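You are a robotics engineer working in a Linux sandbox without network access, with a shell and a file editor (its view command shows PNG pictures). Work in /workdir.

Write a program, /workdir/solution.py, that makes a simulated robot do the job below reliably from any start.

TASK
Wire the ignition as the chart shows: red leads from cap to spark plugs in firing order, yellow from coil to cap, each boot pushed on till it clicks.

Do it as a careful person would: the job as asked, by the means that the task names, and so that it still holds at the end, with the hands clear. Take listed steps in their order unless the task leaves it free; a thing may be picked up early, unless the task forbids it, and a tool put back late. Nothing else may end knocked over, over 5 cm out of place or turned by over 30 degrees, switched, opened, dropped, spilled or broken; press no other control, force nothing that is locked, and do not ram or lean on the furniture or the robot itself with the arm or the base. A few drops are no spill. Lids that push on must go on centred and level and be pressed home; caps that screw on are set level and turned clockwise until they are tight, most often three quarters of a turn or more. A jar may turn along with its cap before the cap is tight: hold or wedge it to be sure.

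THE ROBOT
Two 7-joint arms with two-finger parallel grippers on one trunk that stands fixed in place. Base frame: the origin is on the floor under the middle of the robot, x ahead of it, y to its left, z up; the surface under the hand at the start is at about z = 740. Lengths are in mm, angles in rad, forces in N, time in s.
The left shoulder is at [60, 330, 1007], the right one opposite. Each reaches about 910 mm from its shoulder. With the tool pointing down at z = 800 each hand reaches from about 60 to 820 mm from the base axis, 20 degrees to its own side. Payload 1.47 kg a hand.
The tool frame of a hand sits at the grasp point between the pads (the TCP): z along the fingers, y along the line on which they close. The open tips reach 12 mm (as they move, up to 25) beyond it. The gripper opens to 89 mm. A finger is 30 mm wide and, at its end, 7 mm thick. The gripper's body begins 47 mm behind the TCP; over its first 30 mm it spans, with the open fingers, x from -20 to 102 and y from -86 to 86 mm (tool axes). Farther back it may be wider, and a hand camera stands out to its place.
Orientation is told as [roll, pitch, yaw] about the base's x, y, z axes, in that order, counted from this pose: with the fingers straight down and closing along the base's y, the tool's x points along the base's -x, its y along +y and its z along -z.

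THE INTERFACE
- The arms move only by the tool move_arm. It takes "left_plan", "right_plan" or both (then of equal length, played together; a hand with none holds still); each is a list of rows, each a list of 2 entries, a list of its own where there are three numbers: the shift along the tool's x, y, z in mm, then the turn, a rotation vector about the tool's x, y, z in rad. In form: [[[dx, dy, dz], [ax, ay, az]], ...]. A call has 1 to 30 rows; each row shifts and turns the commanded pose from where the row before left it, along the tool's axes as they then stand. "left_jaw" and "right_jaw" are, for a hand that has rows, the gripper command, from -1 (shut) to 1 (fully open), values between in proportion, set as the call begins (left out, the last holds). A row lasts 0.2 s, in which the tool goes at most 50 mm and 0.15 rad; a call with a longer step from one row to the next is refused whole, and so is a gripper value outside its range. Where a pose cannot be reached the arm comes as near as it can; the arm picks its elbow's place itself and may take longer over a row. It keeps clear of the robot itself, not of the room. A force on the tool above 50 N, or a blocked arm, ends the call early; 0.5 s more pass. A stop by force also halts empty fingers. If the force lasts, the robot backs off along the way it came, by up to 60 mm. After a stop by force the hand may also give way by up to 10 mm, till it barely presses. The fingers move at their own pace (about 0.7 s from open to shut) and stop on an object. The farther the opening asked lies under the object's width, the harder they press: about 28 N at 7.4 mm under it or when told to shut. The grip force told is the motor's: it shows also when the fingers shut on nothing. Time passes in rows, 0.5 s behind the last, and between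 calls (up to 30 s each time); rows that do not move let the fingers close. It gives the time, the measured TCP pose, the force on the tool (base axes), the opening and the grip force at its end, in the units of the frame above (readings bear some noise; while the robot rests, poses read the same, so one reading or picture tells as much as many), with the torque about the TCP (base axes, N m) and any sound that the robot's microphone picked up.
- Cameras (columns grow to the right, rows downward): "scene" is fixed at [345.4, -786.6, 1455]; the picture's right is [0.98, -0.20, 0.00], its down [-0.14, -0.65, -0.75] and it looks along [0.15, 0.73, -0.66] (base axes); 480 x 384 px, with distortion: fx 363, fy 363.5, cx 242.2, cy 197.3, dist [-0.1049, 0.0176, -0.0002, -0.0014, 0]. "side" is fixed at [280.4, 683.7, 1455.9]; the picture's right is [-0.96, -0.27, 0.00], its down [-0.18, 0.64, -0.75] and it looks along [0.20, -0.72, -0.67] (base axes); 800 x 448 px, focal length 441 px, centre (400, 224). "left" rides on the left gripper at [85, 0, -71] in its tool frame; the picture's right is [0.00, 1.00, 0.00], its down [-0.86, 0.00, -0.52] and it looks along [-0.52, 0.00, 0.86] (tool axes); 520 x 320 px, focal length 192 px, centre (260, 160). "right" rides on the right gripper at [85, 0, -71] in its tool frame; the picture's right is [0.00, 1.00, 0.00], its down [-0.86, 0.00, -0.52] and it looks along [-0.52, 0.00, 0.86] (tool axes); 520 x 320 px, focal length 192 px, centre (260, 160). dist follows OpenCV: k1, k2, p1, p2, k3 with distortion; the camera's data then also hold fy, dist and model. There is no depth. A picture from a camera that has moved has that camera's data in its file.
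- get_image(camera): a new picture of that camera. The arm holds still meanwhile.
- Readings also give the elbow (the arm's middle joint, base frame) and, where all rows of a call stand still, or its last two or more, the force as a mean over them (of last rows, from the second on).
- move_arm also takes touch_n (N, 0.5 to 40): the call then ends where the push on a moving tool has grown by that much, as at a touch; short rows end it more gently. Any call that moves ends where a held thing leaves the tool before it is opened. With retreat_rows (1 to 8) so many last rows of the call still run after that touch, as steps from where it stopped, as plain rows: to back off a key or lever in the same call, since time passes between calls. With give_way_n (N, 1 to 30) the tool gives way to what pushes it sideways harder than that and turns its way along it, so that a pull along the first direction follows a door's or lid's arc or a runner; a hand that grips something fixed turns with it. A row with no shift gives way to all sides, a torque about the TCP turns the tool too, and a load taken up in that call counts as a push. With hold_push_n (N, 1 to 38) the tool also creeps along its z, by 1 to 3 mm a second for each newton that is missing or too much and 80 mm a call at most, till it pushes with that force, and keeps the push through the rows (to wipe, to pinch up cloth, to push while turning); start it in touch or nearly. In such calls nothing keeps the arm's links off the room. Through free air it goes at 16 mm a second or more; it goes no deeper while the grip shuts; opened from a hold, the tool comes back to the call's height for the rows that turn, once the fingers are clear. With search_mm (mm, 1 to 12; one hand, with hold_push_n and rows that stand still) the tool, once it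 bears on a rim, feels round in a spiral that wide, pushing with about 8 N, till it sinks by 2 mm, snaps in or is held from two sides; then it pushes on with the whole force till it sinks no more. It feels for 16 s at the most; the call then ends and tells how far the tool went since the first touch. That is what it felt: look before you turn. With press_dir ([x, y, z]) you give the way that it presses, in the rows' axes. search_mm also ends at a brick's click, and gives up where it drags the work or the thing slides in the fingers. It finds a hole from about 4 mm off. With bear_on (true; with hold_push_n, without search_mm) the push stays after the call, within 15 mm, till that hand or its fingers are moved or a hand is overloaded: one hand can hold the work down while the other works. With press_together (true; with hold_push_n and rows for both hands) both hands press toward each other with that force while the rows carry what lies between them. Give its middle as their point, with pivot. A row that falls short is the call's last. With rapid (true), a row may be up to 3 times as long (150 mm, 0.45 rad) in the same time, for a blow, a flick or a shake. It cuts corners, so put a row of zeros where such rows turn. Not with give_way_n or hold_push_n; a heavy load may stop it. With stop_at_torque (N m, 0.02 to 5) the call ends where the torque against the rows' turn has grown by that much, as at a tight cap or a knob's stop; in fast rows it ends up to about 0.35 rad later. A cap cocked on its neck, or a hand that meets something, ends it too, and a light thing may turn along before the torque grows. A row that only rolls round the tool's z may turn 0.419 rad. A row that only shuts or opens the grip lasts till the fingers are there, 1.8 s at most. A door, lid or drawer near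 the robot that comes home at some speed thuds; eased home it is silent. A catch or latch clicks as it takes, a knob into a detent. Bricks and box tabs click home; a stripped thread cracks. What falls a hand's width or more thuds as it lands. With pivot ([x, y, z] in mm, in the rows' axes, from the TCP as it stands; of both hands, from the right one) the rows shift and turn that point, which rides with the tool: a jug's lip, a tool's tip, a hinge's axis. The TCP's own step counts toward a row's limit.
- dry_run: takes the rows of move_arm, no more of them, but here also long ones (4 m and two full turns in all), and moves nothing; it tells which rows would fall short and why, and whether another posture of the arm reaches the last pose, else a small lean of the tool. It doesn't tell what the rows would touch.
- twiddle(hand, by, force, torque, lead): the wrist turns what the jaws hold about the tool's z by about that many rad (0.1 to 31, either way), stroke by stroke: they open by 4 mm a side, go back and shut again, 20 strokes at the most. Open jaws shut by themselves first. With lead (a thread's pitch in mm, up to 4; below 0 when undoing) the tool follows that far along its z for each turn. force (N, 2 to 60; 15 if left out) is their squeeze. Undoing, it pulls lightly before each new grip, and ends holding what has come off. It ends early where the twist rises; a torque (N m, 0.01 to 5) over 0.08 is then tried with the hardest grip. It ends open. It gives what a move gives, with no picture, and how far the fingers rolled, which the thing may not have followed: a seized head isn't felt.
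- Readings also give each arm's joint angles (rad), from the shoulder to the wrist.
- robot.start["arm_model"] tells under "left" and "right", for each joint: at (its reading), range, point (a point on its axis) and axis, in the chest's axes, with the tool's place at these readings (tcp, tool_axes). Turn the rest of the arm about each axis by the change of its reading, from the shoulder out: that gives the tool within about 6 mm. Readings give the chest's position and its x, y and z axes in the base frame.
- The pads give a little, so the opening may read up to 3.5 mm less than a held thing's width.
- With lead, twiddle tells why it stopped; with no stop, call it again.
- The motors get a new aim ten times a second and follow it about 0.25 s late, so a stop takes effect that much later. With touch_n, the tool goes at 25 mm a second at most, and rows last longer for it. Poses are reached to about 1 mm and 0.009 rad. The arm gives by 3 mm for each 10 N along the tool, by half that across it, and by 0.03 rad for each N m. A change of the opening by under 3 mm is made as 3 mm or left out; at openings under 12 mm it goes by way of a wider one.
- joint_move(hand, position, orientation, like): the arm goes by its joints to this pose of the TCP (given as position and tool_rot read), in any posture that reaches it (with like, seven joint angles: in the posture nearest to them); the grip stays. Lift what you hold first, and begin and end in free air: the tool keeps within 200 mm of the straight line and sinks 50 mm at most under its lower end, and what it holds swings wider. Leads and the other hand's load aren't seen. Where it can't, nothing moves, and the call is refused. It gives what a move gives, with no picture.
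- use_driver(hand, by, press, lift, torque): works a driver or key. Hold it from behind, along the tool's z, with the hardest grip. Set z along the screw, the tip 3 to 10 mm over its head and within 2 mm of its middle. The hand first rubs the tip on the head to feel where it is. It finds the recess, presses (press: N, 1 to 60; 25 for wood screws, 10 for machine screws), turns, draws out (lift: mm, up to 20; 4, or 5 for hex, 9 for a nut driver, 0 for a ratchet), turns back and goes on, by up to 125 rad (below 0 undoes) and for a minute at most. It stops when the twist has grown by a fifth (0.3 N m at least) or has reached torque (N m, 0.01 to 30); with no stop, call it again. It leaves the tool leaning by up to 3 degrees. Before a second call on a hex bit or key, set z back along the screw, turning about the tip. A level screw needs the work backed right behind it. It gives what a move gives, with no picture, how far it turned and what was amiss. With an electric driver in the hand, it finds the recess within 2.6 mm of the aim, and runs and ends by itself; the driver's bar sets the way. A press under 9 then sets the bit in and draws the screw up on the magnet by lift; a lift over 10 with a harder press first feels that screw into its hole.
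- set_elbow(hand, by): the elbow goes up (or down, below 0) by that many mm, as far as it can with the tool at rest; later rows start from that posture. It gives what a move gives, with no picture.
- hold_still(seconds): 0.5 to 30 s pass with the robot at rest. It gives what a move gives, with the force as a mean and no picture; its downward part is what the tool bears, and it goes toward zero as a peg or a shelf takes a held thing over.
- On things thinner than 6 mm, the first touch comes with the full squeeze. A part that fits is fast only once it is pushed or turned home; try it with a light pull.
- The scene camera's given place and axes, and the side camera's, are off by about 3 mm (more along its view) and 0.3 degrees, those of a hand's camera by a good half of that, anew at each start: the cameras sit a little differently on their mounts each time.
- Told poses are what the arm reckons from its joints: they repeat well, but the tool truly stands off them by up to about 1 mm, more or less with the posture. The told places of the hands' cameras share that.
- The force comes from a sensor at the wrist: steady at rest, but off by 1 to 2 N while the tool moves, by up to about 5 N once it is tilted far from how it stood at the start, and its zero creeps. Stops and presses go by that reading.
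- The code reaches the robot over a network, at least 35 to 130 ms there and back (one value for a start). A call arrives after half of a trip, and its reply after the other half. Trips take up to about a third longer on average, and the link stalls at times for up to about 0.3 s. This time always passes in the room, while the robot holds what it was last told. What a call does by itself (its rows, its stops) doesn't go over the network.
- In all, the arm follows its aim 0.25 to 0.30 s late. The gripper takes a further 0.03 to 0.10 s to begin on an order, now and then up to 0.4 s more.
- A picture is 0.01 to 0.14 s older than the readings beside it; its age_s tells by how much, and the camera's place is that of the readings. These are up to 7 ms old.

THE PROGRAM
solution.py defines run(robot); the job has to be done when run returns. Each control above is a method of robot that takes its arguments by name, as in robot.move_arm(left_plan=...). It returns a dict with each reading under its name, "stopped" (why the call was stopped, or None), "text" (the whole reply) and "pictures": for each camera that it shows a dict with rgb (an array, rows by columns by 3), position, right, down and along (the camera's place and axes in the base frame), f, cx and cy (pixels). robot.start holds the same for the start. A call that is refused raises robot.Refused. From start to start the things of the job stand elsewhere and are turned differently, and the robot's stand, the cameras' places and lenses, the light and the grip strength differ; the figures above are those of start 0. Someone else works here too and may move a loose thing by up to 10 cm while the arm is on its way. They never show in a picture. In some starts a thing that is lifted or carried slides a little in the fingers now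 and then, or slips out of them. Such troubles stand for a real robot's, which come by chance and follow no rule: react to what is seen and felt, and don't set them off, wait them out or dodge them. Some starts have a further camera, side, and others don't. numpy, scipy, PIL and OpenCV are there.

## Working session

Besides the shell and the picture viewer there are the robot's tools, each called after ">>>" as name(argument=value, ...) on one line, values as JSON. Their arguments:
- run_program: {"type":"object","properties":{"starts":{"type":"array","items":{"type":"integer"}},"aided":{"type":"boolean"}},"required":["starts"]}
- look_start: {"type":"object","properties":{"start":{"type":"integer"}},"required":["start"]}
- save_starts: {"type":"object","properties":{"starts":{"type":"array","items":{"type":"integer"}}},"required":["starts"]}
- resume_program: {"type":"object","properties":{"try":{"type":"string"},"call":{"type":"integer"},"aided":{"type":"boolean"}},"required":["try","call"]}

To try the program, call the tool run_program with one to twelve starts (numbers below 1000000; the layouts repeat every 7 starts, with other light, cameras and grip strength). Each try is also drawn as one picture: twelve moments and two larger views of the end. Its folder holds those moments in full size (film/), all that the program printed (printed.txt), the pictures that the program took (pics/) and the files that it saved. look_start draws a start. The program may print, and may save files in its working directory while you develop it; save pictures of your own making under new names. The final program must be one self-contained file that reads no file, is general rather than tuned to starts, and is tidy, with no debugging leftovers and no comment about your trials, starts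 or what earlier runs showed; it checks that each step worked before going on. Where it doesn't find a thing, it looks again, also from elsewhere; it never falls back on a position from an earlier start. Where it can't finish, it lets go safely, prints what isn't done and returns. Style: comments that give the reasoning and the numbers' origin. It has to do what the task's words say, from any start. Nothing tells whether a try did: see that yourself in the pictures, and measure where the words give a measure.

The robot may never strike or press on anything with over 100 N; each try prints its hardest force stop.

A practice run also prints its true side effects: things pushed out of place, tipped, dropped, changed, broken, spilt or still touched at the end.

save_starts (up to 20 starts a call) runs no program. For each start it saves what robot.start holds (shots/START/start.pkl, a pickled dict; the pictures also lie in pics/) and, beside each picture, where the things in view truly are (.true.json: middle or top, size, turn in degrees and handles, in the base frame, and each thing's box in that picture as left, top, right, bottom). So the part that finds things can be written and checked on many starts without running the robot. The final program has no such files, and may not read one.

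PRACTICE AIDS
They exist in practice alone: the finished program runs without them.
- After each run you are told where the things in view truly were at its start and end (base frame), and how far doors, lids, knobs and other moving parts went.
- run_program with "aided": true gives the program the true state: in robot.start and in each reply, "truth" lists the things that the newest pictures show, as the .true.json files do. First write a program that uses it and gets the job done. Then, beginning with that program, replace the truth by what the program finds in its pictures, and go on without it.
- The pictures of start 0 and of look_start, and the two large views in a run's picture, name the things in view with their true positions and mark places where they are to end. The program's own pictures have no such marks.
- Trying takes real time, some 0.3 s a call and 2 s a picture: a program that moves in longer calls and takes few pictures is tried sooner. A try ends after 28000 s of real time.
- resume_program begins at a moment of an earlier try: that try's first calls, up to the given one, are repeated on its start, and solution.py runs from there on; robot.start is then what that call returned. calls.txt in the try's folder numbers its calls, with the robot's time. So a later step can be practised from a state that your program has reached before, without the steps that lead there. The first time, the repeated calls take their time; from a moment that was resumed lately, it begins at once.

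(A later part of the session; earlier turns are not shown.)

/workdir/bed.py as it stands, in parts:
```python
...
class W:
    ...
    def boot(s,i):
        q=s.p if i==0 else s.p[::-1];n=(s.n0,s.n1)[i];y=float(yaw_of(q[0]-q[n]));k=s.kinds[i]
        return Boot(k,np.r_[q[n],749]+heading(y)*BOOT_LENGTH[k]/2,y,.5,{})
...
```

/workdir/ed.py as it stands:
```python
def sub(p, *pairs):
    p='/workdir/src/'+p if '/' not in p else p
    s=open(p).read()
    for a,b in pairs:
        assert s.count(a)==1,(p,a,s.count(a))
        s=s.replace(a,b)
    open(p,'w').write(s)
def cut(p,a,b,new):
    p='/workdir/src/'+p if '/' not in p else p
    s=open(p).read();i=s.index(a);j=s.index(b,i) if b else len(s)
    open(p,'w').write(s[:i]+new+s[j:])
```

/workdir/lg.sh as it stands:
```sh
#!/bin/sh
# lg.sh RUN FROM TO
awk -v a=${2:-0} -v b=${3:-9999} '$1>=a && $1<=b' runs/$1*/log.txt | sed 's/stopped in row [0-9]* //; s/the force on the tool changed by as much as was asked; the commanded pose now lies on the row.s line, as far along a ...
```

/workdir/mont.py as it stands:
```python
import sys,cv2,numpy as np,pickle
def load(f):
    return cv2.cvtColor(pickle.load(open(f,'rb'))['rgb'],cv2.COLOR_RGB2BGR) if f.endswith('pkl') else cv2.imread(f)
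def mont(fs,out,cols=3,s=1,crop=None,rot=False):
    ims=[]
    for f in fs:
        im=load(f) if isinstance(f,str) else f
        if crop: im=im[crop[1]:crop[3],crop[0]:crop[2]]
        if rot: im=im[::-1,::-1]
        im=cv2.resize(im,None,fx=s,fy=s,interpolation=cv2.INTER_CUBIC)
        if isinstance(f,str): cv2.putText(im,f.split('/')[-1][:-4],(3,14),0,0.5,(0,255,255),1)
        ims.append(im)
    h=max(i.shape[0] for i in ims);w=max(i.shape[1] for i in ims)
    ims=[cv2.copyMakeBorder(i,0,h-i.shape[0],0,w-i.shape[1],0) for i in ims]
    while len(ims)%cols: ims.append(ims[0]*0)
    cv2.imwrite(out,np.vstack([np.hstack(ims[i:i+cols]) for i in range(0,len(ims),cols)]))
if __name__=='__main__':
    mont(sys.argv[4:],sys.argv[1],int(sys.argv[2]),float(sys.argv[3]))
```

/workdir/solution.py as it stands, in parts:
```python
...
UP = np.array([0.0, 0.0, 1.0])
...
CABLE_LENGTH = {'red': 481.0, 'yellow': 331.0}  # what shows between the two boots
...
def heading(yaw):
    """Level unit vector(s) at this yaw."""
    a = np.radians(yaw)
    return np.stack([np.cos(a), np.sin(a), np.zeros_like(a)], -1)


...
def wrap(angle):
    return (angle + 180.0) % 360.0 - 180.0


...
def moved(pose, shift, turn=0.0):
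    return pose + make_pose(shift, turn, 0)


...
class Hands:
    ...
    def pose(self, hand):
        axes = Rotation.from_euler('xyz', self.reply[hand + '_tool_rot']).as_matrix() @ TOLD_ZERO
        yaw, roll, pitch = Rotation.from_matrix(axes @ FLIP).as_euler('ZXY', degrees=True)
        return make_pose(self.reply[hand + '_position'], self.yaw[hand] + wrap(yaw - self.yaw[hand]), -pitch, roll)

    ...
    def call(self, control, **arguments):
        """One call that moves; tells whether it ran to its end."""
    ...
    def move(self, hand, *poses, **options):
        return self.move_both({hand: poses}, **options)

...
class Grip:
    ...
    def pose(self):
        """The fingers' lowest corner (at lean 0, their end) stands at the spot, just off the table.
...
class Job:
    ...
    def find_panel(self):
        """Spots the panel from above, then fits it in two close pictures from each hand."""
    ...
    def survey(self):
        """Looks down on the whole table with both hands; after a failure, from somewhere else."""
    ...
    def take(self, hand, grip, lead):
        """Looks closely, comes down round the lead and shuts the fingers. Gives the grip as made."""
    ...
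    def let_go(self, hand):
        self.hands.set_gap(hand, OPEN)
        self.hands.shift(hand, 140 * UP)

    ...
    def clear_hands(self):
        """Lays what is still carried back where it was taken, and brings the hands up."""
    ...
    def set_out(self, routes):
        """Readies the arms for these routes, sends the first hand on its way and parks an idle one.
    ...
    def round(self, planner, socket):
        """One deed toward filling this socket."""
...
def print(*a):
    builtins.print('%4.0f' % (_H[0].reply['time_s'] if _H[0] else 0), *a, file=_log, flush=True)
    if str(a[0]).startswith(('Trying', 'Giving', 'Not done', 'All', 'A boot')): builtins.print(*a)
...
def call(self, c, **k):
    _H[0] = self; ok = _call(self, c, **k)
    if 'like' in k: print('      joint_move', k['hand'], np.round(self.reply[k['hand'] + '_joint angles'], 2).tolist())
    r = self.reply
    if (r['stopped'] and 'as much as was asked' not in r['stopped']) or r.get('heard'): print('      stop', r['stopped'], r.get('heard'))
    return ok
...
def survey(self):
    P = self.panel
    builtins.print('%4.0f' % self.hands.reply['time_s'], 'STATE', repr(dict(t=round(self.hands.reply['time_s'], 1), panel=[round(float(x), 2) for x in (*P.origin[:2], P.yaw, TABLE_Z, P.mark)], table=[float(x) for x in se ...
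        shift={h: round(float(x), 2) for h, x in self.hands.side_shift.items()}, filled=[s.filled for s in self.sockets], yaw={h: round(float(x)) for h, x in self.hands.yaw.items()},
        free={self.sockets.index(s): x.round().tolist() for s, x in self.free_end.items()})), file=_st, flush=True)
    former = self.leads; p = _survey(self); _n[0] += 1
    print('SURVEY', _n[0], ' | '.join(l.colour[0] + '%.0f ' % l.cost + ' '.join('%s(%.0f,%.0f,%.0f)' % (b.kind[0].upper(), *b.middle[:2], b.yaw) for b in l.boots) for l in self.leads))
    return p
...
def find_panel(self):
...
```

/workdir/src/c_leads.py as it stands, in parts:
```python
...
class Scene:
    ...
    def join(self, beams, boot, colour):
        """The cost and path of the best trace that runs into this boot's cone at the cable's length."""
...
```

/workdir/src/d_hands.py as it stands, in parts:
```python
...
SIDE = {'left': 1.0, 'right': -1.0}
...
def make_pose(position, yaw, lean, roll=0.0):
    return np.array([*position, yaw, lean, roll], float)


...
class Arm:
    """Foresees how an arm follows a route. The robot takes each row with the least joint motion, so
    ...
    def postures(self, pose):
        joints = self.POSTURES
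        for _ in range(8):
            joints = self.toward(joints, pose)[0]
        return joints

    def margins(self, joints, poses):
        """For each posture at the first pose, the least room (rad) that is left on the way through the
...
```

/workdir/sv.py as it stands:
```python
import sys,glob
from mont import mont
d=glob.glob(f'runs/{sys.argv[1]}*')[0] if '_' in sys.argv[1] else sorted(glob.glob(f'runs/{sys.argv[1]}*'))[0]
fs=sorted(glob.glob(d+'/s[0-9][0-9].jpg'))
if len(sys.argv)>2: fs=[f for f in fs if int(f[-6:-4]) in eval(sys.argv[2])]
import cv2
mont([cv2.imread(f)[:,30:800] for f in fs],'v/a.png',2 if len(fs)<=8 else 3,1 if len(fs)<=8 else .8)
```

View /workdir/v/a.png

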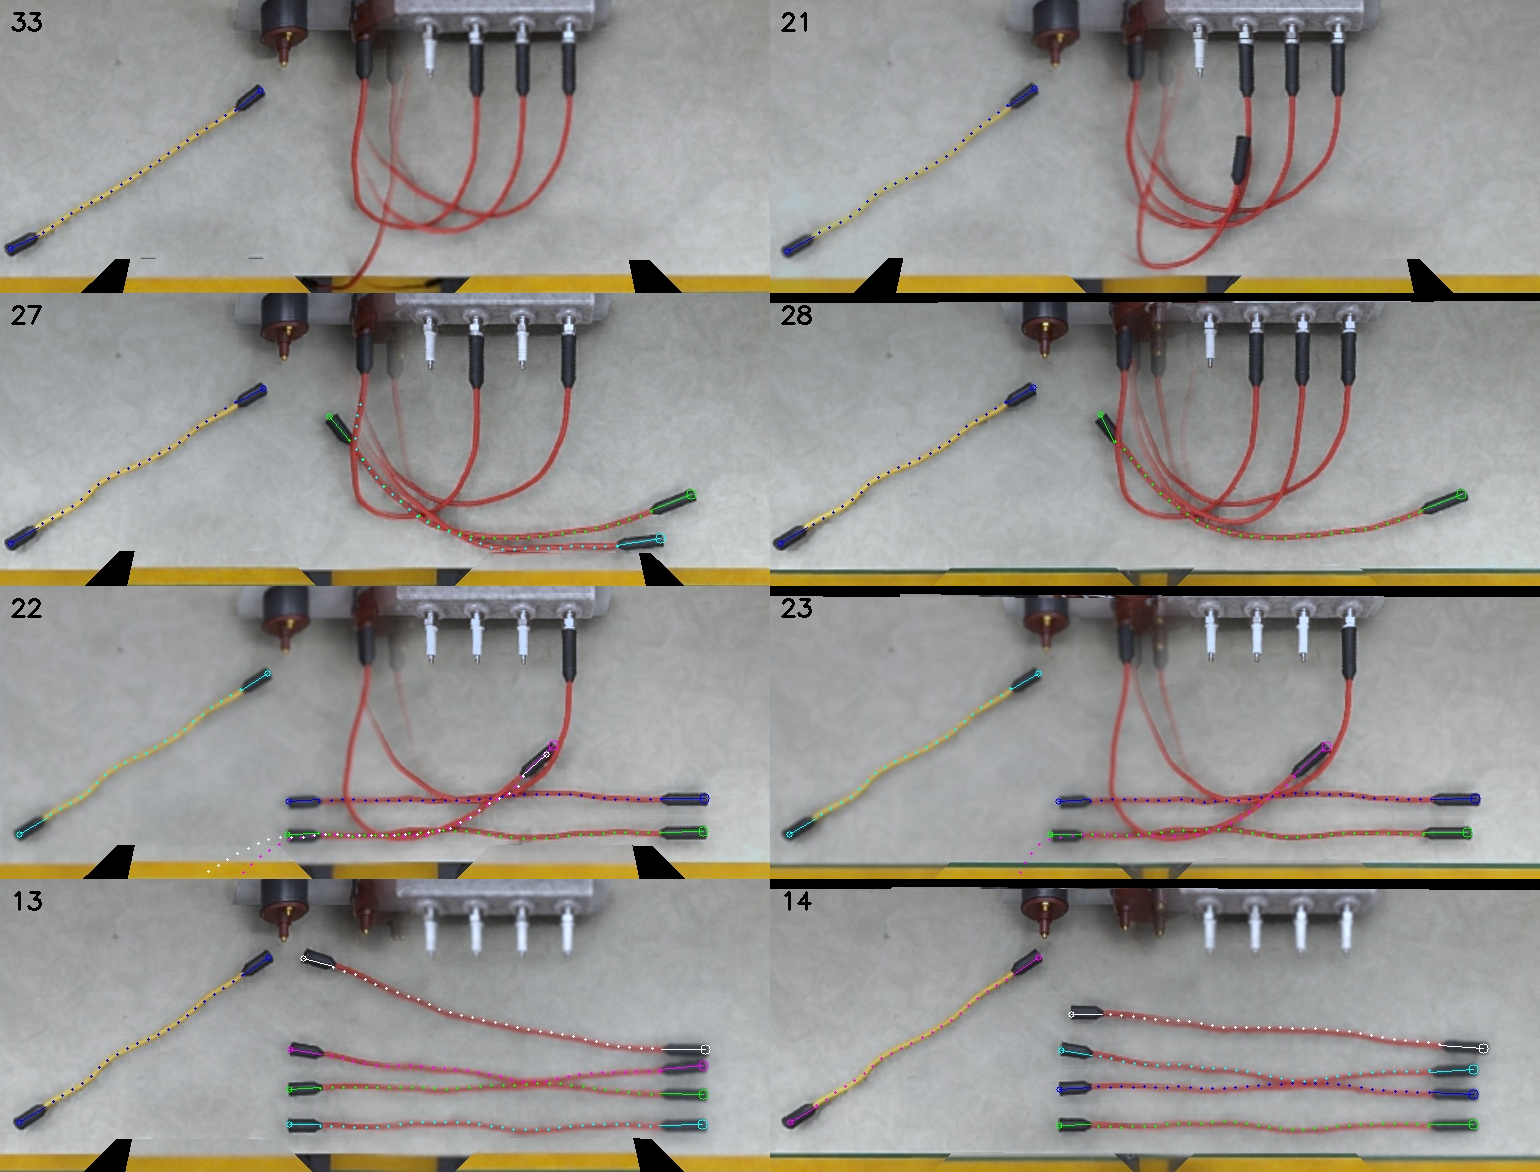

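```bash
cd /workdir && ./lg.sh 026_start1 0 565 200 | grep -v joint_move | sed 's/SURVEY/S/; s/r-\?[0-9]* //g; s/by Grip//; s/ 0\.   0\.\]//; s/ 0\.    0\.\]//; s/  */ /g' | cut -c1-170
```

```text
 23 panel [559. 25.7 740. ] 0.61 22.3 ((290.0), (-648.0), (536.0)) {'left': (-2.0228928199791576), 'right': (0.2809573361082436)}
 26 S 1 L(323,-228,-88) S(320,302,90) | L(399,-407,-87) S(380,125,92) | L(488,-230,-97) S(628,279,68) | y2 S(502,199,96) S(540,-171,-86) | S(527,352,91) L(563,-177,-92)
 31 drag right red long [ 323. -228.] long [ 323. -232.] -88 0.0 [ 337. -421. 768. -89. 
 52 S 2 S(320,114,93) L(339,-418,-88) | S(380,126,92) L(399,-406,-86) | L(489,-230,-97) S(629,279,67) | y-6 S(502,200,95) S(542,-170,-88) | L(562,-176,-94) S(526,352,92)
 56 drag right red long [ 399. -406.] long [ 400. -410.] -86 0.0 [ 382. -420. 768. -89. 
 70 S 3 L(339,-419,-88) S(321,114,94) | L(385,-417,-88) S(382,115,91) | L(489,-230,-98) S(629,279,68) | y-6 S(502,199,95) S(541,-170,-86) | L(563,-177,-92) S(527,352,91)
 74 drag left red short [629. 279.] short [630. 283.] 68 0.0 [421. 281. 768. 91. 
 95 S 4 S(320,114,92) L(340,-418,-88) | L(385,-417,-88) S(382,115,91) | S(423,280,108) L(490,-242,-92) | y-6 S(506,199,75) S(537,-161,-74) | L(563,-176,-91) S(526,352,90)
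 102 drag right red long [ 490. -242.] long [ 490. -242.] 88 55.0 [ 428. -427. 770. 91. 55. 0.]
 123 S 5 L(340,-418,-88) S(320,113,92) | S(382,115,92) L(386,-417,-88) | S(450,111,90) L(433,-422,-92) | y2 S(478,53,79) S(473,-313,-78) | S(527,353,90) L(563,-176,-92)
 128 drag left yellow short [478. 53.] short [479. 57.] 79 0.0 [340. 492. 768. 123. 
 155 drag ended [ 1.2 -0.4 4.5 0.2 -0.1 0.2] [0.2, -0.1, 2.1]
 162 S 6 L(340,-419,-88) S(320,113,91) | S(382,115,90) L(385,-417,-89) | L(439,20,-87) S(304,524,120) | y2 S(345,490,113) S(443,134,-77) | L(563,-177,-92) S(527,352,90)
 168 drag left red short [320. 113.] short [320. 117.] 91 0.0 [331. 127. 768. 91. 
 182 S 7 S(331,121,91) L(339,-411,-88) | S(382,115,92) L(385,-418,-88) | L(439,20,-87) S(304,524,118) | y-6 S(443,135,-77) S(345,490,112) | L(564,-176,-92) S(526,353,91)
 188 drag left red short [304. 524.] short [302. 527.] 118 0.0 [418. 529. 768. 91. 
 204 S 8 S(331,121,90) L(339,-411,-88) | S(382,115,91) L(385,-417,-88) | L(444,-5,-84) S(419,522,89) | y-6 S(454,138,-73) S(357,495,100) | L(563,-177,-91) S(527,352,91)
 210 drag right red long [444. -5.] long [444. -9.] -84 0.0 [ 428. -420. 768. -89. 
 240 S 9 L(339,-412,-88) S(332,121,90) | S(383,116,90) L(385,-417,-88) | S(421,116,92) L(431,-417,-87) | y3 S(446,-4,-72) S(367,357,99) | L(563,-177,-92) S(527,352,90)
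 245 drag left yellow short [367. 357.] short [366. 360.] 99 0.0 [340. 492. 768. 123. 
 263 S 10 L(339,-412,-88) S(331,121,90) | S(382,115,90) L(385,-417,-89) | S(429,183,79) L(425,-346,-86) | y2 S(422,127,-84) S(339,486,107) | S(526,352,92) L(563,-176,-92)
 268 drag left yellow short [422. 127.] None [404. 227.] 101 0.0 [481. 276. 766. 123. 
 285 S 11 S(332,121,91) L(339,-411,-87) | S(382,115,90) L(385,-417,-89) | L(425,-345,-86) S(429,184,82) | y1 S(524,180,-58) S(326,494,121) | L(563,-177,-92) S(526,352,91)
 290 drag left red short [526. 352.] short [526. 356.] 91 0.0 [465. 356. 768. 91. 
 306 S 12 S(331,121,92) L(339,-411,-88) | L(385,-417,-89) S(382,115,91) | L(425,-346,-86) S(429,184,82) | y2 S(495,173,-71) S(324,499,122) | S(464,352,99) L(564,-168,-87)
 313 drag right red long [ 564. -168.] by Hook None [ 575. -122.] 1 58.0 [ 468. -123. 766. 1. 58. 0.]
 329 S 13 S(332,122,92) L(340,-411,-87) | S(383,115,91) L(386,-416,-89) | S(430,185,81) L(426,-345,-86) | y-6 S(497,174,-69) S(323,499,122) | L(596,-163,-72) S(492,357,95
 337 drag left red short [492. 357.] short [492. 361.] 95 0.0 [465. 361. 768. 91. 
 351 S 14 S(331,120,90) L(339,-412,-88) | S(382,115,91) L(386,-418,-88) | S(429,183,81) L(426,-346,-85) | y-6 S(485,170,-76) S(322,499,124) | S(463,358,100) L(594,-157,-7
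 356 drag left yellow short [485. 170.] None [465. 236.] 107 0.0 [499. 249. 766. 123. 
 365 drag ended [ 0. 0.5 5.3 0.2 -0. 0. ] [0.5, -0.1, 2.2]
 372 S 15 S(331,120,91) L(340,-412,-88) | S(382,116,91) L(386,-417,-88) | S(429,183,80) L(426,-346,-86) | y1 S(524,182,-56) S(318,490,122) | S(468,356,94) L(599,-156,-76)
 377 drag left yellow short [318. 490.] short [316. 493.] 122 0.0 [332. 504. 768. 123. 
 392 S 16 S(332,121,91) L(340,-410,-88) | L(386,-417,-89) S(382,116,90) | S(429,184,82) L(426,-345,-86) | y-7 S(525,182,-56) S(334,499,118) | S(468,357,96) L(599,-156,-75
 397 drag right red long [ 599. -156.] by Hook None [587. -65.] 1 58.0 [468. -66. 766. 1. 58. 0.]
 414 S 17 S(332,121,91) L(340,-411,-88) | S(383,116,91) L(386,-417,-88) | L(426,-345,-86) S(430,184,80) | y-7 S(526,183,-58) S(335,500,120) | L(622,-150,-74) S(484,360,93
 420 drag right red long [ 622. -150.] by Hook None [596. -46.] 1 58.0 [466. -47. 766. 1. 58. 0.]
 438 S 18 S(332,122,90) L(340,-411,-88) | S(383,116,92) L(386,-417,-88) | S(429,184,81) L(427,-345,-86) | y-7 S(526,183,-58) S(335,500,118) | S(486,365,94) L(517,-158,-71
 445 drag right red long [ 517. -158.] None [485. -53.] 102 0.0 [ 473. -304. 766. 91. 
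 470 S 19 S(332,121,90) L(339,-411,-88) | S(383,116,90) L(386,-417,-89) | L(404,-347,-86) S(405,185,90) | y1 S(482,8,-73) S(381,365,104) | L(475,-418,-86) S(470,115,86)
 475 drag right red long [ 404. -347.] long raised [ 404. -351.] -86 0.0 [ 428. -420. 774. -89. 
 491 S 20 S(332,121,90) L(340,-411,-87) | L(386,-418,-88) S(382,115,92) | S(406,114,92) L(431,-417,-88) | y-7 S(481,8,-73) S(380,365,102) | S(470,116,84) L(475,-418,-86)
 497 drag left red short [406. 114.] None [407. 60.] -89 0.0 [423. 70. 766. -89. 
 511 S 21 S(332,121,91) L(340,-411,-87) | S(382,115,92) L(386,-418,-89) | L(431,-407,-88) S(425,125,90) | y-7 S(482,8,-73) S(381,365,102) | L(475,-418,-86) S(471,116,86)
 516 drag left yellow short [381. 365.] short [380. 369.] 102 0.0 [340. 492. 768. 123. 
 534 S 22 S(332,121,91) L(340,-411,-88) | S(382,115,91) L(386,-418,-90) | L(431,-408,-88) S(425,125,92) | y1 S(458,143,-80) S(350,495,110) | L(487,-418,-85) S(481,115,82)
 540 drag left yellow short [458. 143.] None [450. 196.] 96 0.0 [509. 234. 766. 123. 
 556 S 23 S(331,121,91) L(340,-411,-88) | S(382,115,91) L(386,-418,-88) | S(424,125,91) L(431,-408,-88) | y1 S(540,190,-50) S(340,503,114) | S(481,115,85) L(487,-418,-85)
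 561 plug [('left', 'cap towefoplug 4', ([481., 115., 750.]), 85)]
```

```bash
cd /workdir && python3 - <<'P'
import cv2,glob
from mont import mont
ims=[cv2.imread(f'runs/024_start{s}/s01.jpg')[:,30:800] for s in range(27,34)]
sc=cv2.imread('start0/pics/000_side.png'); sc=cv2.resize(sc[60:360],(770,ims[0].shape[0]))
mont(ims+[sc],'v/a.png',2,1)
P
```

```text
(no output)
```

View /workdir/v/a.png

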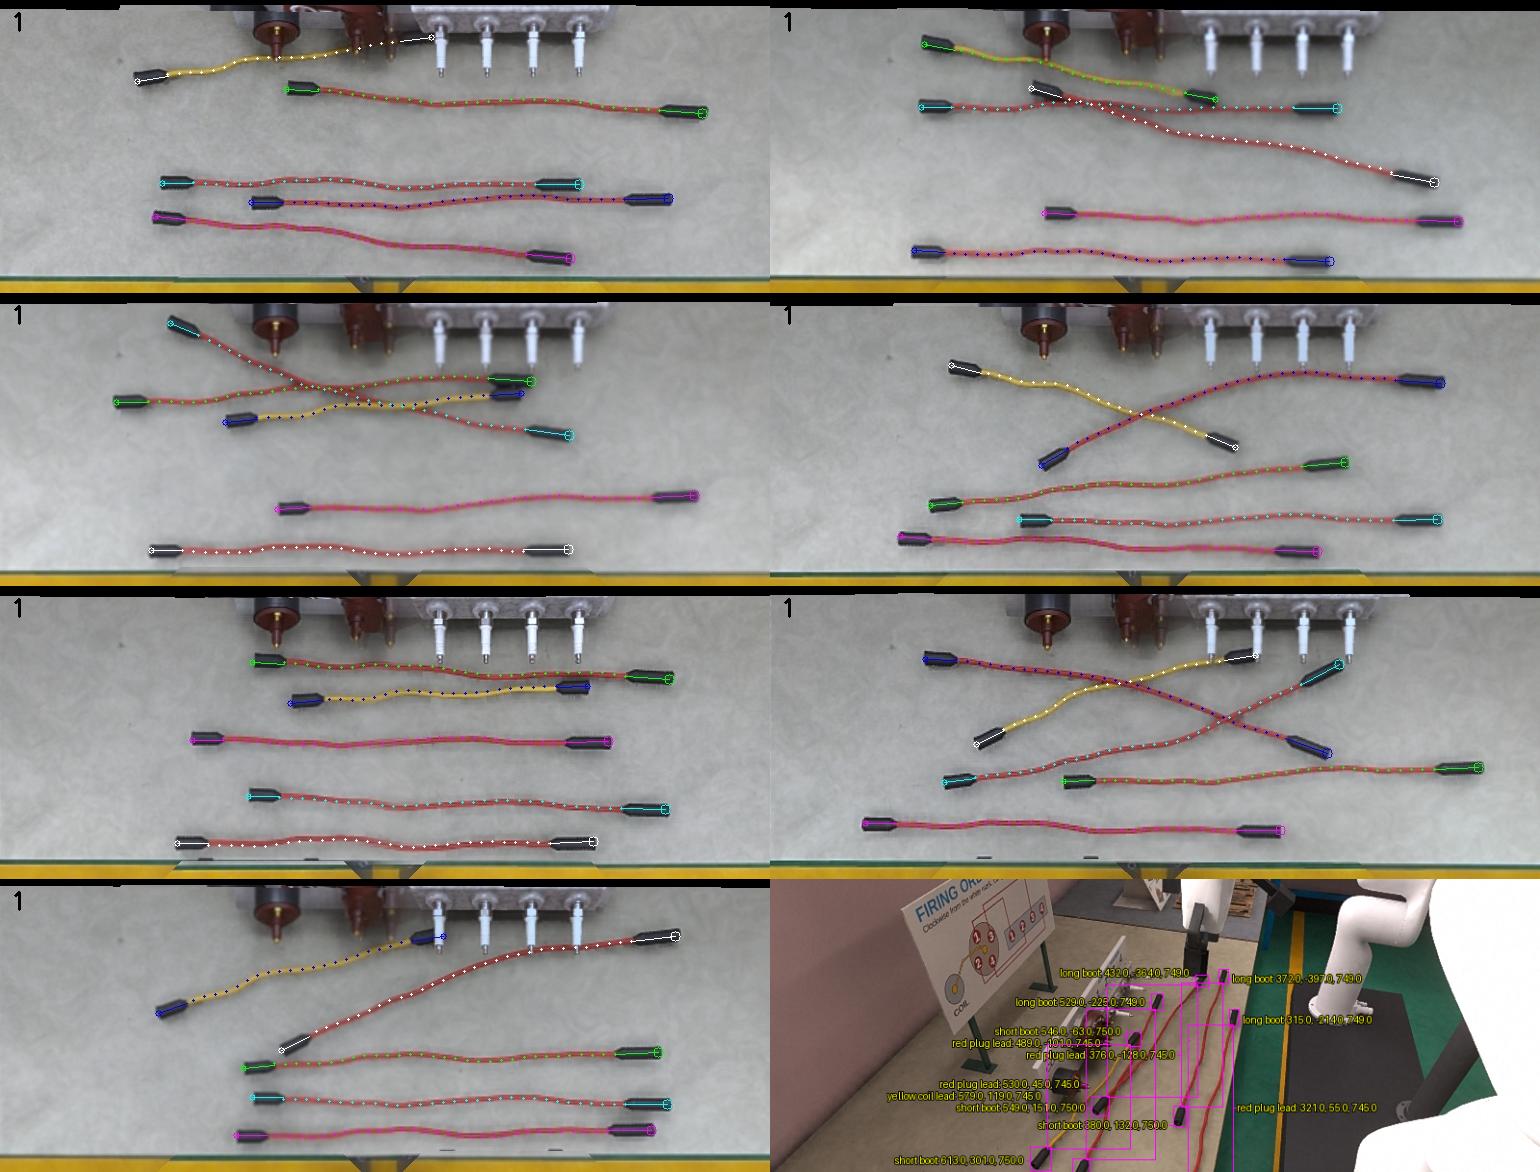

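```bash
cd /workdir && python3 sv.py 026_start1 '[3,4,5,6,8,9,18,19]'
```

```text
(no output)
```

View /workdir/v/a.png

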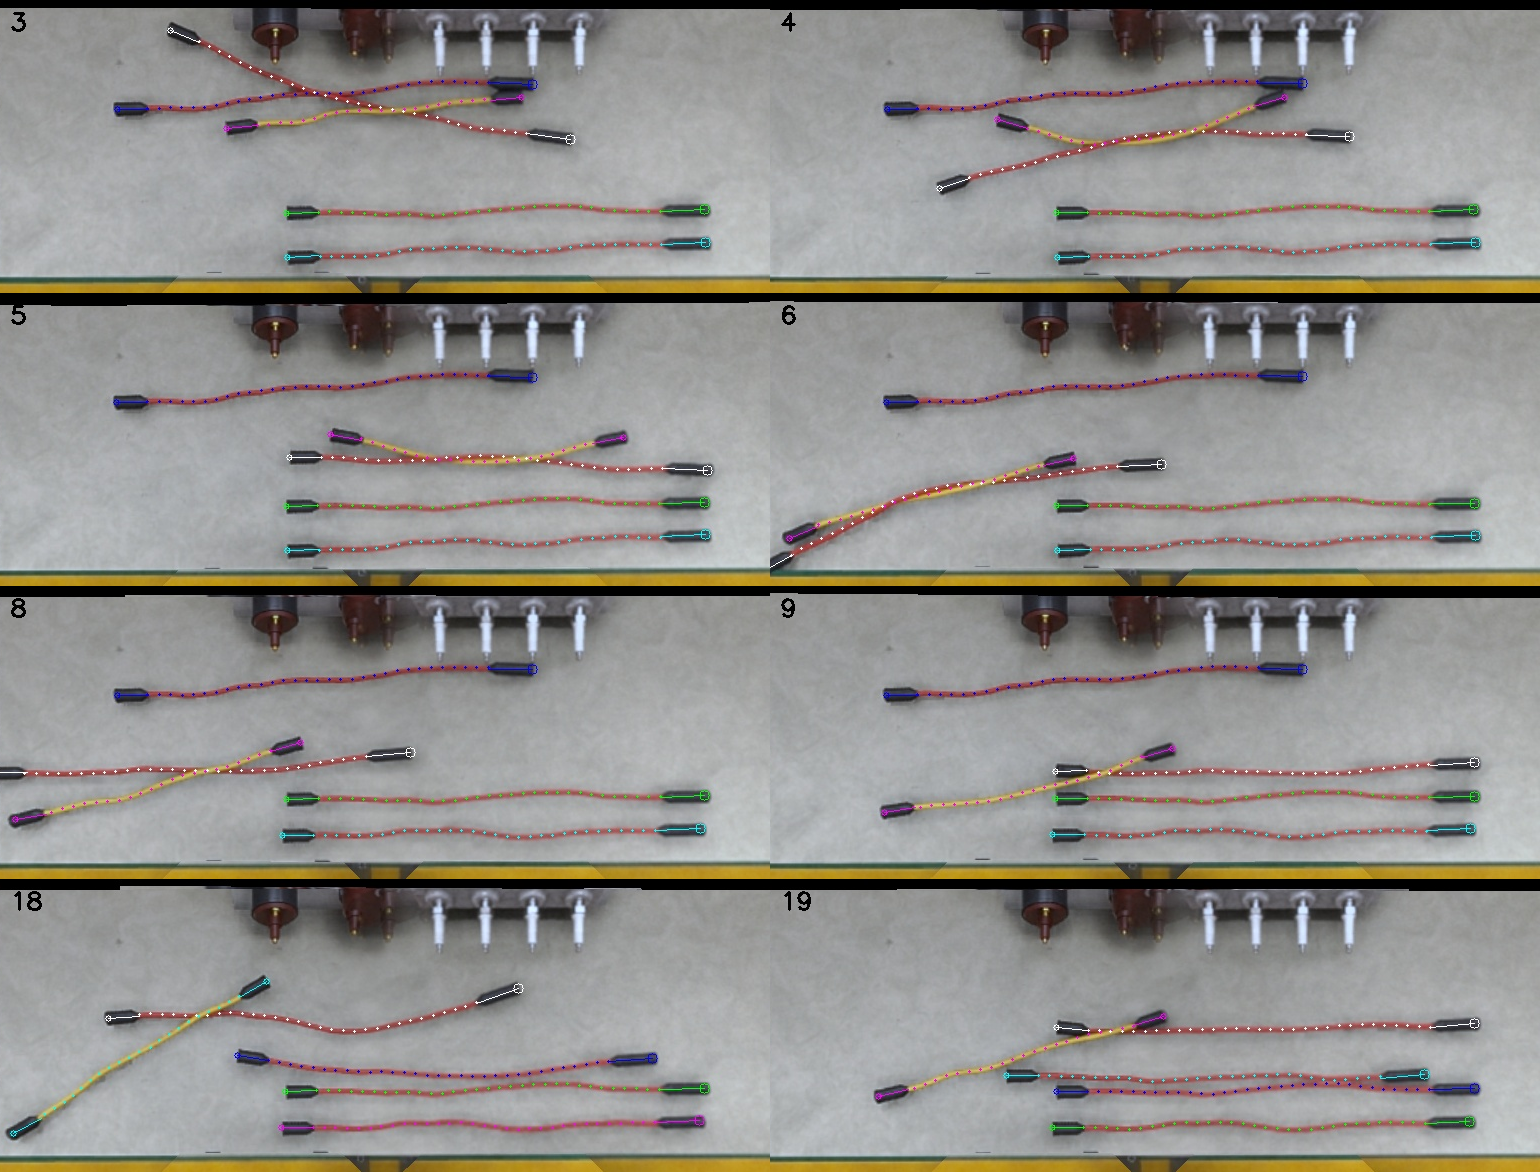

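```bash
cd /workdir && cat > exp18.py <<'E'
def truth_boots(self):
    r = self.hands.robot.get_image(camera='scene')
    return [t for t in r['truth'] if 'boot' in t['name']]
def hang_lay(self, hand, lead, boot, rest, way, label):
    hands = self.hands
    L = CABLE_LENGTH[lead.colour] + 50
    opts = [Grip(boot.middle + 4 * heading(boot.yaw), wrap(boot.yaw + t), 0.0, boot) for t in (0, 180)]
    for grip in opts:
        turn = wrap(way + 180 - boot.yaw)
        end = moved(grip.pose, (np.array([*rest, 0]) - boot.middle) * [1, 1, 0], turn)
        tail = lead.path[-1] if boot is lead.boots[0] else lead.path[0]
        H = L - 20
        top = moved(end, (L - 60) * heading(way) + H * UP)
        mid = moved(grip.pose, H * UP + 0.5 * (tail - boot.middle) * [0, 1, 0]); mid[0] = min(mid[0], 430)
        route = [moved(grip.pose, 30 * UP), mid, top, moved(top, -45 * UP), moved(end, 0.42 * L * heading(way) + 0.58 * L * UP), moved(end, 28 * UP), moved(end, 2 * UP)]
        self.deeds.clear()
        if self.set_out({hand: grip.route + route}): break
    else:
        builtins.print(label, 'no reach'); return
    grip = self.take(hand, grip, lead)
    for k, p in enumerate(route):
        ok = hands.move(hand, p, step=15.0)
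        if k in (1, 2, 3, 4):
            hands.call(hands.robot.hold_still, seconds=0.5)
            T = truth_boots(self); pose = hands.pose(hand)
            hands.robot.get_image(camera='side') if 'side' in hands.robot.start['pictures'] else None
            builtins.print(label, k, ok, pose.round(), hands.reply[hand + '_wrist_force'], [(t['name'][0], np.round(t['centre']).tolist(), t.get('tilt')) for t in T if t['centre'][2] > 752])
    self.let_go(hand)
def work(self):
    self.find_panel()
    def pick(colour, kind, near):
        self.survey()
        return min(((l, b) for l in self.leads for b in l.boots if l.colour == colour and b.kind == kind), key=lambda lb: np.linalg.norm(lb[1].middle[:2] - near))
    for label, hand, sel, rest, way in (('A', 'left', ('red', 'short', (628, 279)), (435, 330), -90),
                                 ('B', 'left', ('yellow', 'short', (502, 199)), (345, 460), 0),
                                 ('C', 'left', ('red', 'short', (527, 352)), (480, 330), -90),
                                 ('D', 'right', ('red', 'long', (399, -407)), (380, -420), 90)):
        try: hang_lay(self, hand, *pick(*sel), rest, way, label)
        except Trouble as e: builtins.print(label, e); self.clear_hands()
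    self.survey()
Job.work = work
E
cat src/[a-z]_*.py exp18.py > solution.py; python3 -m py_compile solution.py
```

```text
(no output)
```

>>> run_program(starts=[1], aided=true)

```text
start 1: the program ran to its end; ended at 42 s after 32 calls; force stops 0; side effects: none; picture: runs/028_start1/film.png
truly, at the start (base frame, mm): red plug lead middle [321.0, 43.0, 745.0]; short boot middle [320.0, 303.0, 750.0], turned 180.0 degrees; long boot middle [322.0, -226.0, 749.0], turned 0.0 degrees; red plug lead middle [388.0, -134.0, 745.0]; short boot middle [379.0, 126.0, 750.0], turned -178.0 degrees; long boot middle [397.0, -403.0, 749.0], turned 2.0 degrees; red plug lead middle [547.0, 92.0, 745.0]; short boot middle [527.0, 352.0, 750.0], turned -178.0 degrees; long boot middle [560.0, -176.0, 749.0], turned -3.0 degrees; red plug lead middle [542.0, 34.0, 747.0]; short boot middle [629.0, 278.0, 750.0], turned 157.0 degrees; long boot middle [486.0, -229.0, 749.0], turned -8.0 degrees; yellow coil lead middle [522.0, 15.0, 748.0]; short boot middle [502.0, 199.0, 750.0], turned -174.0 degrees; short boot middle [539.0, -169.0, 750.0], turned -1.0 degrees
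truly, at the end (base frame, mm): red plug lead middle [321.0, 43.0, 745.0]; short boot middle [320.0, 303.0, 750.0], turned 180.0 degrees; long boot middle [322.0, -226.0, 749.0], turned 0.0 degrees; red plug lead middle [388.0, -134.0, 745.0]; short boot middle [379.0, 126.0, 750.0], turned -178.0 degrees; long boot middle [397.0, -403.0, 749.0], turned 2.0 degrees; red plug lead middle [547.0, 92.0, 745.0]; short boot middle [527.0, 352.0, 750.0], turned -178.0 degrees; long boot middle [560.0, -176.0, 749.0], turned -3.0 degrees; red plug lead middle [542.0, 34.0, 747.0]; short boot middle [629.0, 278.0, 750.0], turned 157.0 degrees; long boot middle [486.0, -229.0, 749.0], turned -8.0 degrees; yellow coil lead middle [522.0, 15.0, 748.0]; short boot middle [502.0, 199.0, 750.0], turned -174.0 degrees; short boot middle [539.0, -169.0, 750.0], turned -1.0 degrees
A no reach
B no reach
C no reach
D no reach
Not done: no boot on the cap tower for plug 4
Not done: no boot on the plug 4
Not done: no boot on the cap tower for plug 2
Not done: no boot on the plug 2
Not done: no boot on the cap tower for plug 3
Not done: no boot on the plug 3
Not done: no boot on the cap tower for plug 1
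Not done: no boot on the plug 1
Not done: no boot on the coil
Not done: no boot on the cap's middle tower
```

```bash
cd /workdir && cat > t19.py <<'E'
import pickle,glob,numpy as np
exec(''.join(open(f).read() for f in sorted(glob.glob('src/[a-y]_*.py'))))
np.set_printoptions(precision=2,suppress=True,linewidth=170)
st=pickle.load(open('shots/0/start.pkl','rb'))
A={h:Arm(st,h) for h in SIDE}
print(A['left'].limits, A['left'].points.round(), A['left'].tcp)
def best(hand,route):
    p=make_pose((355,170*SIDE[hand],1090),0,22); a=A[hand]
    return a.margins(a.postures(p),[p,*route]).max()
for hand,ys in (('left',(300,150,0,-150)),('right',(-300,-150,0,150))):
  for yaw in (90,-90,0):
    for lean in (0,45,90,-45,-90):
        out=[]
        for y in ys:
            top=0
            for z in range(1000,1400,40):
                low=make_pose((420,ys[0],800),yaw,0)
                if best(hand,[moved(low,200*UP),low,make_pose((420,y,z),yaw,lean)])>0.08: top=z
            out.append(top)
        print(hand,yaw,lean,out)
E
python3 t19.py
```

```text
[[-3.05 -2.02 -3.05 -0.05 -3.05 -1.66 -3.05]
 [ 3.05  2.06  3.05  3.16  3.05  3.11  3.05]] [[  60.  330. 1007.]
 [  60.  330. 1007.]
 [  -1.  443. 1270.]
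 [  37.  414. 1292.]
 [ 300.  208. 1399.]
 [ 300.  208. 1399.]
 [ 358.  158. 1302.]] [ 357.94  158.24 1152.5 ]
left 90 0 [1320, 1280, 1240, 1120]
left 90 45 [1360, 1280, 1080, 0]
left 90 90 [1360, 1360, 0, 0]
left 90 -45 [1360, 1360, 1360, 1360]
left 90 -90 [1360, 1360, 1360, 1360]
left -90 0 [1320, 1280, 1240, 1120]
left -90 45 [1360, 1360, 1360, 1360]
left -90 90 [1360, 1360, 1360, 1360]
left -90 -45 [1360, 1280, 1080, 0]
left -90 -90 [1360, 1360, 0, 0]
left 0 0 [1320, 1280, 1240, 1120]
left 0 45 [1360, 1360, 1360, 1320]
left 0 90 [1360, 1360, 1360, 1360]
left 0 -45 [1240, 1160, 1080, 0]
left 0 -90 [1200, 1200, 0, 0]
right 90 0 [1320, 1280, 1240, 1120]
right 90 45 [1360, 1360, 1360, 1360]
right 90 90 [1360, 1360, 1360, 1360]
right 90 -45 [1360, 1280, 1080, 0]
right 90 -90 [1360, 1360, 0, 0]
right -90 0 [1320, 1280, 1240, 1120]
right -90 45 [1360, 1280, 1080, 0]
right -90 90 [1360, 1360, 0, 0]
right -90 -45 [1360, 1360, 1360, 1360]
right -90 -90 [1360, 1360, 1360, 1360]
right 0 0 [1320, 1280, 1240, 1120]
right 0 45 [1360, 1360, 1360, 1320]
right 0 90 [1360, 1360, 1360, 1360]
right 0 -45 [1240, 1160, 1080, 0]
right 0 -90 [1200, 1200, 0, 0]
```

```bash
cd /workdir && python3 - <<'P'
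from ed import *
sub('exp18.py',("mid[0] = min(mid[0], 430)\n","mid[0] = min(mid[0], 470)\n        top[5] = mid[5] = -50 * np.sin(np.radians(top[3]))\n"),
("moved(end, 0.42 * L * heading(way) + 0.58 * L * UP),","moved(end, 0.42 * L * heading(way) + 0.58 * L * UP) + [0, 0, 0, 0, 0, top[5] / 2],"),
("H = L - 20","H = L - 40"),
("""(435, 330), -90),
                                 ('B', 'left', ('yellow', 'short', (502, 199)), (345, 460), 0),
                                 ('C', 'left', ('red', 'short', (527, 352)), (480, 330), -90),
                                 ('D', 'right', ('red', 'long', (399, -407)), (380, -420), 90)):""","""(435, 300), -90),
                                 ('C', 'left', ('red', 'short', (527, 352)), (480, 300), -90),
                                 ('B', 'left', ('yellow', 'short', (502, 199)), (345, 490), -57),
                                 ('D', 'right', ('red', 'long', (399, -407)), (380, -420), 90)):"""))
P
cat src/[a-z]_*.py exp18.py > solution.py; python3 -m py_compile solution.py
```

```text
Traceback (most recent call last):
  File "<stdin>", line 2, in <module>
  File "/workdir/ed.py", line 3, in sub
    s=open(p).read()
      ~~~~^^^
FileNotFoundError: [Errno 2] No such file or directory: '/workdir/src/exp18.py'
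```

>>> resume_program(try="028_start1", call=1, aided=true)

```text
start 1: the program ran to its end; ended at 40 s after 31 calls; force stops 0; side effects: none; picture: runs/029_start1/film.png
truly, at the start (base frame, mm): red plug lead middle [321.0, 43.0, 745.0]; short boot middle [320.0, 303.0, 750.0], turned 180.0 degrees; long boot middle [322.0, -226.0, 749.0], turned 0.0 degrees; red plug lead middle [388.0, -134.0, 745.0]; short boot middle [379.0, 126.0, 750.0], turned -178.0 degrees; long boot middle [397.0, -403.0, 749.0], turned 2.0 degrees; red plug lead middle [547.0, 92.0, 745.0]; short boot middle [527.0, 352.0, 750.0], turned -178.0 degrees; long boot middle [560.0, -176.0, 749.0], turned -3.0 degrees; red plug lead middle [542.0, 34.0, 747.0]; short boot middle [629.0, 278.0, 750.0], turned 157.0 degrees; long boot middle [486.0, -229.0, 749.0], turned -8.0 degrees; yellow coil lead middle [522.0, 15.0, 748.0]; short boot middle [502.0, 199.0, 750.0], turned -174.0 degrees; short boot middle [539.0, -169.0, 750.0], turned -1.0 degrees
truly, at the end (base frame, mm): red plug lead middle [321.0, 43.0, 745.0]; short boot middle [320.0, 303.0, 750.0], turned 180.0 degrees; long boot middle [322.0, -226.0, 749.0], turned 0.0 degrees; red plug lead middle [388.0, -134.0, 745.0]; short boot middle [379.0, 126.0, 750.0], turned -178.0 degrees; long boot middle [397.0, -403.0, 749.0], turned 2.0 degrees; red plug lead middle [547.0, 92.0, 745.0]; short boot middle [527.0, 352.0, 750.0], turned -178.0 degrees; long boot middle [560.0, -176.0, 749.0], turned -3.0 degrees; red plug lead middle [542.0, 34.0, 747.0]; short boot middle [629.0, 278.0, 750.0], turned 157.0 degrees; long boot middle [486.0, -229.0, 749.0], turned -8.0 degrees;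 yellow coil lead middle [522.0, 15.0, 748.0]; short boot middle [502.0, 199.0, 750.0], turned -174.0 degrees; short boot middle [539.0, -169.0, 750.0], turned -1.0 degrees
A no reach
B no reach
C no reach
D no reach
Not done: no boot on the cap tower for plug 4
Not done: no boot on the plug 4
Not done: no boot on the cap tower for plug 2
Not done: no boot on the plug 2
Not done: no boot on the cap tower for plug 3
Not done: no boot on the plug 3
Not done: no boot on the cap tower for plug 1
Not done: no boot on the plug 1
Not done: no boot on the coil
Not done: no boot on the cap's middle tower
```

```bash
cd /workdir && python3 - <<'P'
from ed import *
sub('../exp18.py',("mid[0] = min(mid[0], 430)\n","mid[0] = min(mid[0], 470)\n        top[5] = mid[5] = -50 * np.sin(np.radians(top[3]))\n"),
("moved(end, 0.42 * L * heading(way) + 0.58 * L * UP),","moved(end, 0.42 * L * heading(way) + 0.58 * L * UP) + [0, 0, 0, 0, 0, top[5] / 2],"),
("H = L - 20","H = L - 40"),
("""(435, 330), -90),
                                 ('B', 'left', ('yellow', 'short', (502, 199)), (345, 460), 0),
                                 ('C', 'left', ('red', 'short', (527, 352)), (480, 330), -90),
                                 ('D', 'right', ('red', 'long', (399, -407)), (380, -420), 90)):""","""(435, 300), -90),
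                                 ('C', 'left', ('red', 'short', (527, 352)), (480, 300), -90),
                                 ('B', 'left', ('yellow', 'short', (502, 199)), (345, 490), -57),
                                 ('D', 'right', ('red', 'long', (399, -407)), (380, -420), 90)):"""))
P
cat src/[a-z]_*.py exp18.py > solution.py; python3 -m py_compile solution.py
cat > t19.py <<'E'
import pickle,glob,numpy as np
exec(''.join(open(f).read() for f in sorted(glob.glob('src/[a-y]_*.py'))))
np.set_printoptions(precision=2,suppress=True,linewidth=170)
st=pickle.load(open('shots/0/start.pkl','rb'))
A={h:Arm(st,h) for h in SIDE}
def best(hand,route):
    p=make_pose((355,170*SIDE[hand],1090),0,22); a=A[hand]
    return a.margins(a.postures(p),[p,*route]).max()
if __name__=='__main__':
 for hand,ys in (('left',(0,-100,-200,-300)),('right',(0,100,200))):
  for yaw in (90,-90):
    for roll in (30,50,70):
        out=[]
        for y in ys:
            top=0
            for z in range(1100,1400,40):
                low=make_pose((440,300*SIDE[hand],800),yaw,0)
                if best(hand,[moved(low,200*UP),low,make_pose((440,y,z),yaw,0,-roll*np.sign(yaw)),low])>0.08: top=z
            out.append(top)
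        print(hand,yaw,roll,out)
E
python3 t19.py
```

```text
left 90 30 [1340, 1260, 1180, 0]
left 90 50 [1380, 1380, 1260, 0]
left 90 70 [1380, 1380, 1340, 0]
left -90 30 [1340, 1260, 1180, 0]
left -90 50 [1380, 1380, 1260, 0]
left -90 70 [1380, 1380, 1340, 0]
right 90 30 [1340, 1260, 1180]
right 90 50 [1380, 1380, 1260]
right 90 70 [1380, 1380, 1340]
right -90 30 [1340, 1260, 1180]
right -90 50 [1380, 1380, 1260]
right -90 70 [1380, 1380, 1340]Traceback (most recent call last):
  File "<stdin>", line 2, in <module>
  File "/workdir/ed.py", line 3, in sub
    s=open(p).read()
      ~~~~^^^
FileNotFoundError: [Errno 2] No such file or directory: '../exp18.py'
```

```bash
cd /workdir && cat ed.py; python3 - <<'P'
from ed import *
sub('/workdir/exp18.py',("mid[0] = min(mid[0], 430)\n","mid[0] = min(mid[0], 470)\n        top[5] = mid[5] = -55 * np.sin(np.radians(top[3]))\n"),
("moved(end, 0.42 * L * heading(way) + 0.58 * L * UP),","moved(end, 0.42 * L * heading(way) + 0.58 * L * UP) + [0, 0, 0, 0, 0, top[5] / 2],"),
("H = L - 20","H = L - 40"),
("""(435, 330), -90),
                                 ('B', 'left', ('yellow', 'short', (502, 199)), (345, 460), 0),
                                 ('C', 'left', ('red', 'short', (527, 352)), (480, 330), -90),
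                                 ('D', 'right', ('red', 'long', (399, -407)), (380, -420), 90)):""","""(435, 300), -90),
                                 ('C', 'left', ('red', 'short', (527, 352)), (480, 300), -90),
                                 ('B', 'left', ('yellow', 'short', (502, 199)), (345, 490), -57),
                                 ('D', 'right', ('red', 'long', (399, -407)), (380, -420), 90)):"""))
P
cat src/[a-z]_*.py exp18.py > solution.py; python3 -m py_compile solution.py; grep -c "L - 40" solution.py
```

```text
def sub(p, *pairs):
    p='/workdir/src/'+p if '/' not in p else p
    s=open(p).read()
    for a,b in pairs:
        assert s.count(a)==1,(p,a,s.count(a))
        s=s.replace(a,b)
    open(p,'w').write(s)
def cut(p,a,b,new):
    p='/workdir/src/'+p if '/' not in p else p
    s=open(p).read();i=s.index(a);j=s.index(b,i) if b else len(s)
    open(p,'w').write(s[:i]+new+s[j:])
1
```

>>> run_program(starts=[1], aided=true)

```text
start 1: the program ran to its end; ended at 197 s after 127 calls; force stops 0; side effects: none; picture: runs/030_start1/film.png
truly, at the start (base frame, mm): red plug lead middle [321.0, 43.0, 745.0]; short boot middle [320.0, 303.0, 750.0], turned 180.0 degrees; long boot middle [322.0, -226.0, 749.0], turned 0.0 degrees; red plug lead middle [388.0, -134.0, 745.0]; short boot middle [379.0, 126.0, 750.0], turned -178.0 degrees; long boot middle [397.0, -403.0, 749.0], turned 2.0 degrees; red plug lead middle [547.0, 92.0, 745.0]; short boot middle [527.0, 352.0, 750.0], turned -178.0 degrees; long boot middle [560.0, -176.0, 749.0], turned -3.0 degrees; red plug lead middle [542.0, 34.0, 747.0]; short boot middle [629.0, 278.0, 750.0], turned 157.0 degrees; long boot middle [486.0, -229.0, 749.0],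 turned -8.0 degrees; yellow coil lead middle [522.0, 15.0, 748.0]; short boot middle [502.0, 199.0, 750.0], turned -174.0 degrees; short boot middle [539.0, -169.0, 750.0], turned -1.0 degrees
truly, at the end (base frame, mm): red plug lead middle [321.0, 43.0, 745.0]; short boot middle [320.0, 303.0, 750.0], turned 180.0 degrees; long boot middle [322.0, -226.0, 749.0], turned 0.0 degrees; red plug lead middle [393.0, -151.0, 745.0]; short boot middle [413.0, 109.0, 750.0], turned 175.0 degrees; long boot middle [380.0, -420.0, 749.0], turned -1.0 degrees; red plug lead middle [475.0, 42.0, 745.0]; short boot middle [479.0, 302.0, 750.0], turned -180.0 degrees; long boot middle [472.0, -227.0, 749.0], turned 2.0 degrees; red plug lead middle [441.0, 41.0, 745.0]; short boot middle [432.0, 301.0, 750.0], turned -178.0 degrees; long boot middle [453.0, -228.0, 749.0], turned 3.0 degrees; yellow coil lead middle [491.0, 14.0, 745.0]; short boot middle [499.0, 199.0, 750.0], turned 4.0 degrees; short boot middle [484.0, -171.0, 750.0], turned 6.0 degrees
A 1 True [ 469.   45. 1256.   67.    0.  -55.] [0.9, 0.2, 0.1] [('s', [480.0, 36.0, 1247.0], 90), ('l', [411.0, -50.0, 779.0], 6)]
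A 2 True [ 435. -167. 1257.   90.   -0.  -55.] [0.8, 0.6, 0.0] [('s', [449.0, -171.0, 1247.0], 90), ('l', [449.0, -329.0, 786.0], 3)]
A 3 True [ 437. -167. 1213.   90.    0.  -55.] [0.3, 0.8, -0.4] [('s', [451.0, -172.0, 1203.0], 90), ('l', [448.0, -299.0, 772.0], 25)]
A 4 True [ 436.   82. 1075.   90.    0.  -27.] [0.0, 0.1, 0.0] [('s', [444.0, 78.0, 1060.0], 90), ('l', [444.0, -287.0, 771.0], 0)]
C 1 True [ 470.  108. 1258.   90.   -1.  -55.] [0.2, 1.0, -0.4] [('s', [483.0, 106.0, 1249.0], 90), ('l', [487.0, -33.0, 787.0], 1)]
C 2 True [ 481. -167. 1257.   91.   -0.  -55.] [0.4, 0.4, -0.4] [('s', [494.0, -170.0, 1248.0], 90), ('l', [492.0, -315.0, 787.0], 0)]
C 3 True [ 480. -167. 1212.   90.    0.  -55.] [0.8, 0.5, 0.2] [('s', [493.0, -169.0, 1203.0], 90), ('l', [496.0, -320.0, 772.0], 17)]
C 4 True [ 480.   80. 1075.   90.    0.  -28.] [0.3, 0.3, 0.1] [('s', [488.0, 77.0, 1061.0], 90), ('l', [496.0, -310.0, 771.0], 2)]
B a finger landed on something
D 1 True [ 399. -155. 1256.  -86.    0.   55.] [1.9, -0.9, 1.4] [('s', [431.0, 53.0, 808.0], 8), ('l', [413.0, -148.0, 1247.0], 90)]
D 2 True [ 380.   46. 1258.  -90.   -0.   55.] [2.1, -0.9, 0.8] [('s', [400.0, 236.0, 805.0], 4), ('l', [394.0, 52.0, 1248.0], 90)]
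D 3 True [ 380.   47. 1212.  -90.   -0.   55.] [2.0, -0.5, 1.3] [('s', [419.0, 245.0, 763.0], 6), ('l', [394.0, 53.0, 1202.0], 90)]
D 4 True [ 379. -202. 1075.  -90.    0.   27.] [1.0, -0.1, 0.6] [('s', [419.0, 217.0, 758.0], 64), ('l', [387.0, -196.0, 1060.0], 90)]
Not done: no boot on the cap tower for plug 4
Not done: no boot on the plug 4
Not done: no boot on the cap tower for plug 2
Not done: no boot on the plug 2
Not done: no boot on the cap tower for plug 3
Not done: no boot on the plug 3
Not done: no boot on the cap tower for plug 1
Not done: no boot on the plug 1
Not done: no boot on the coil
Not done: no boot on the cap's middle tower
```

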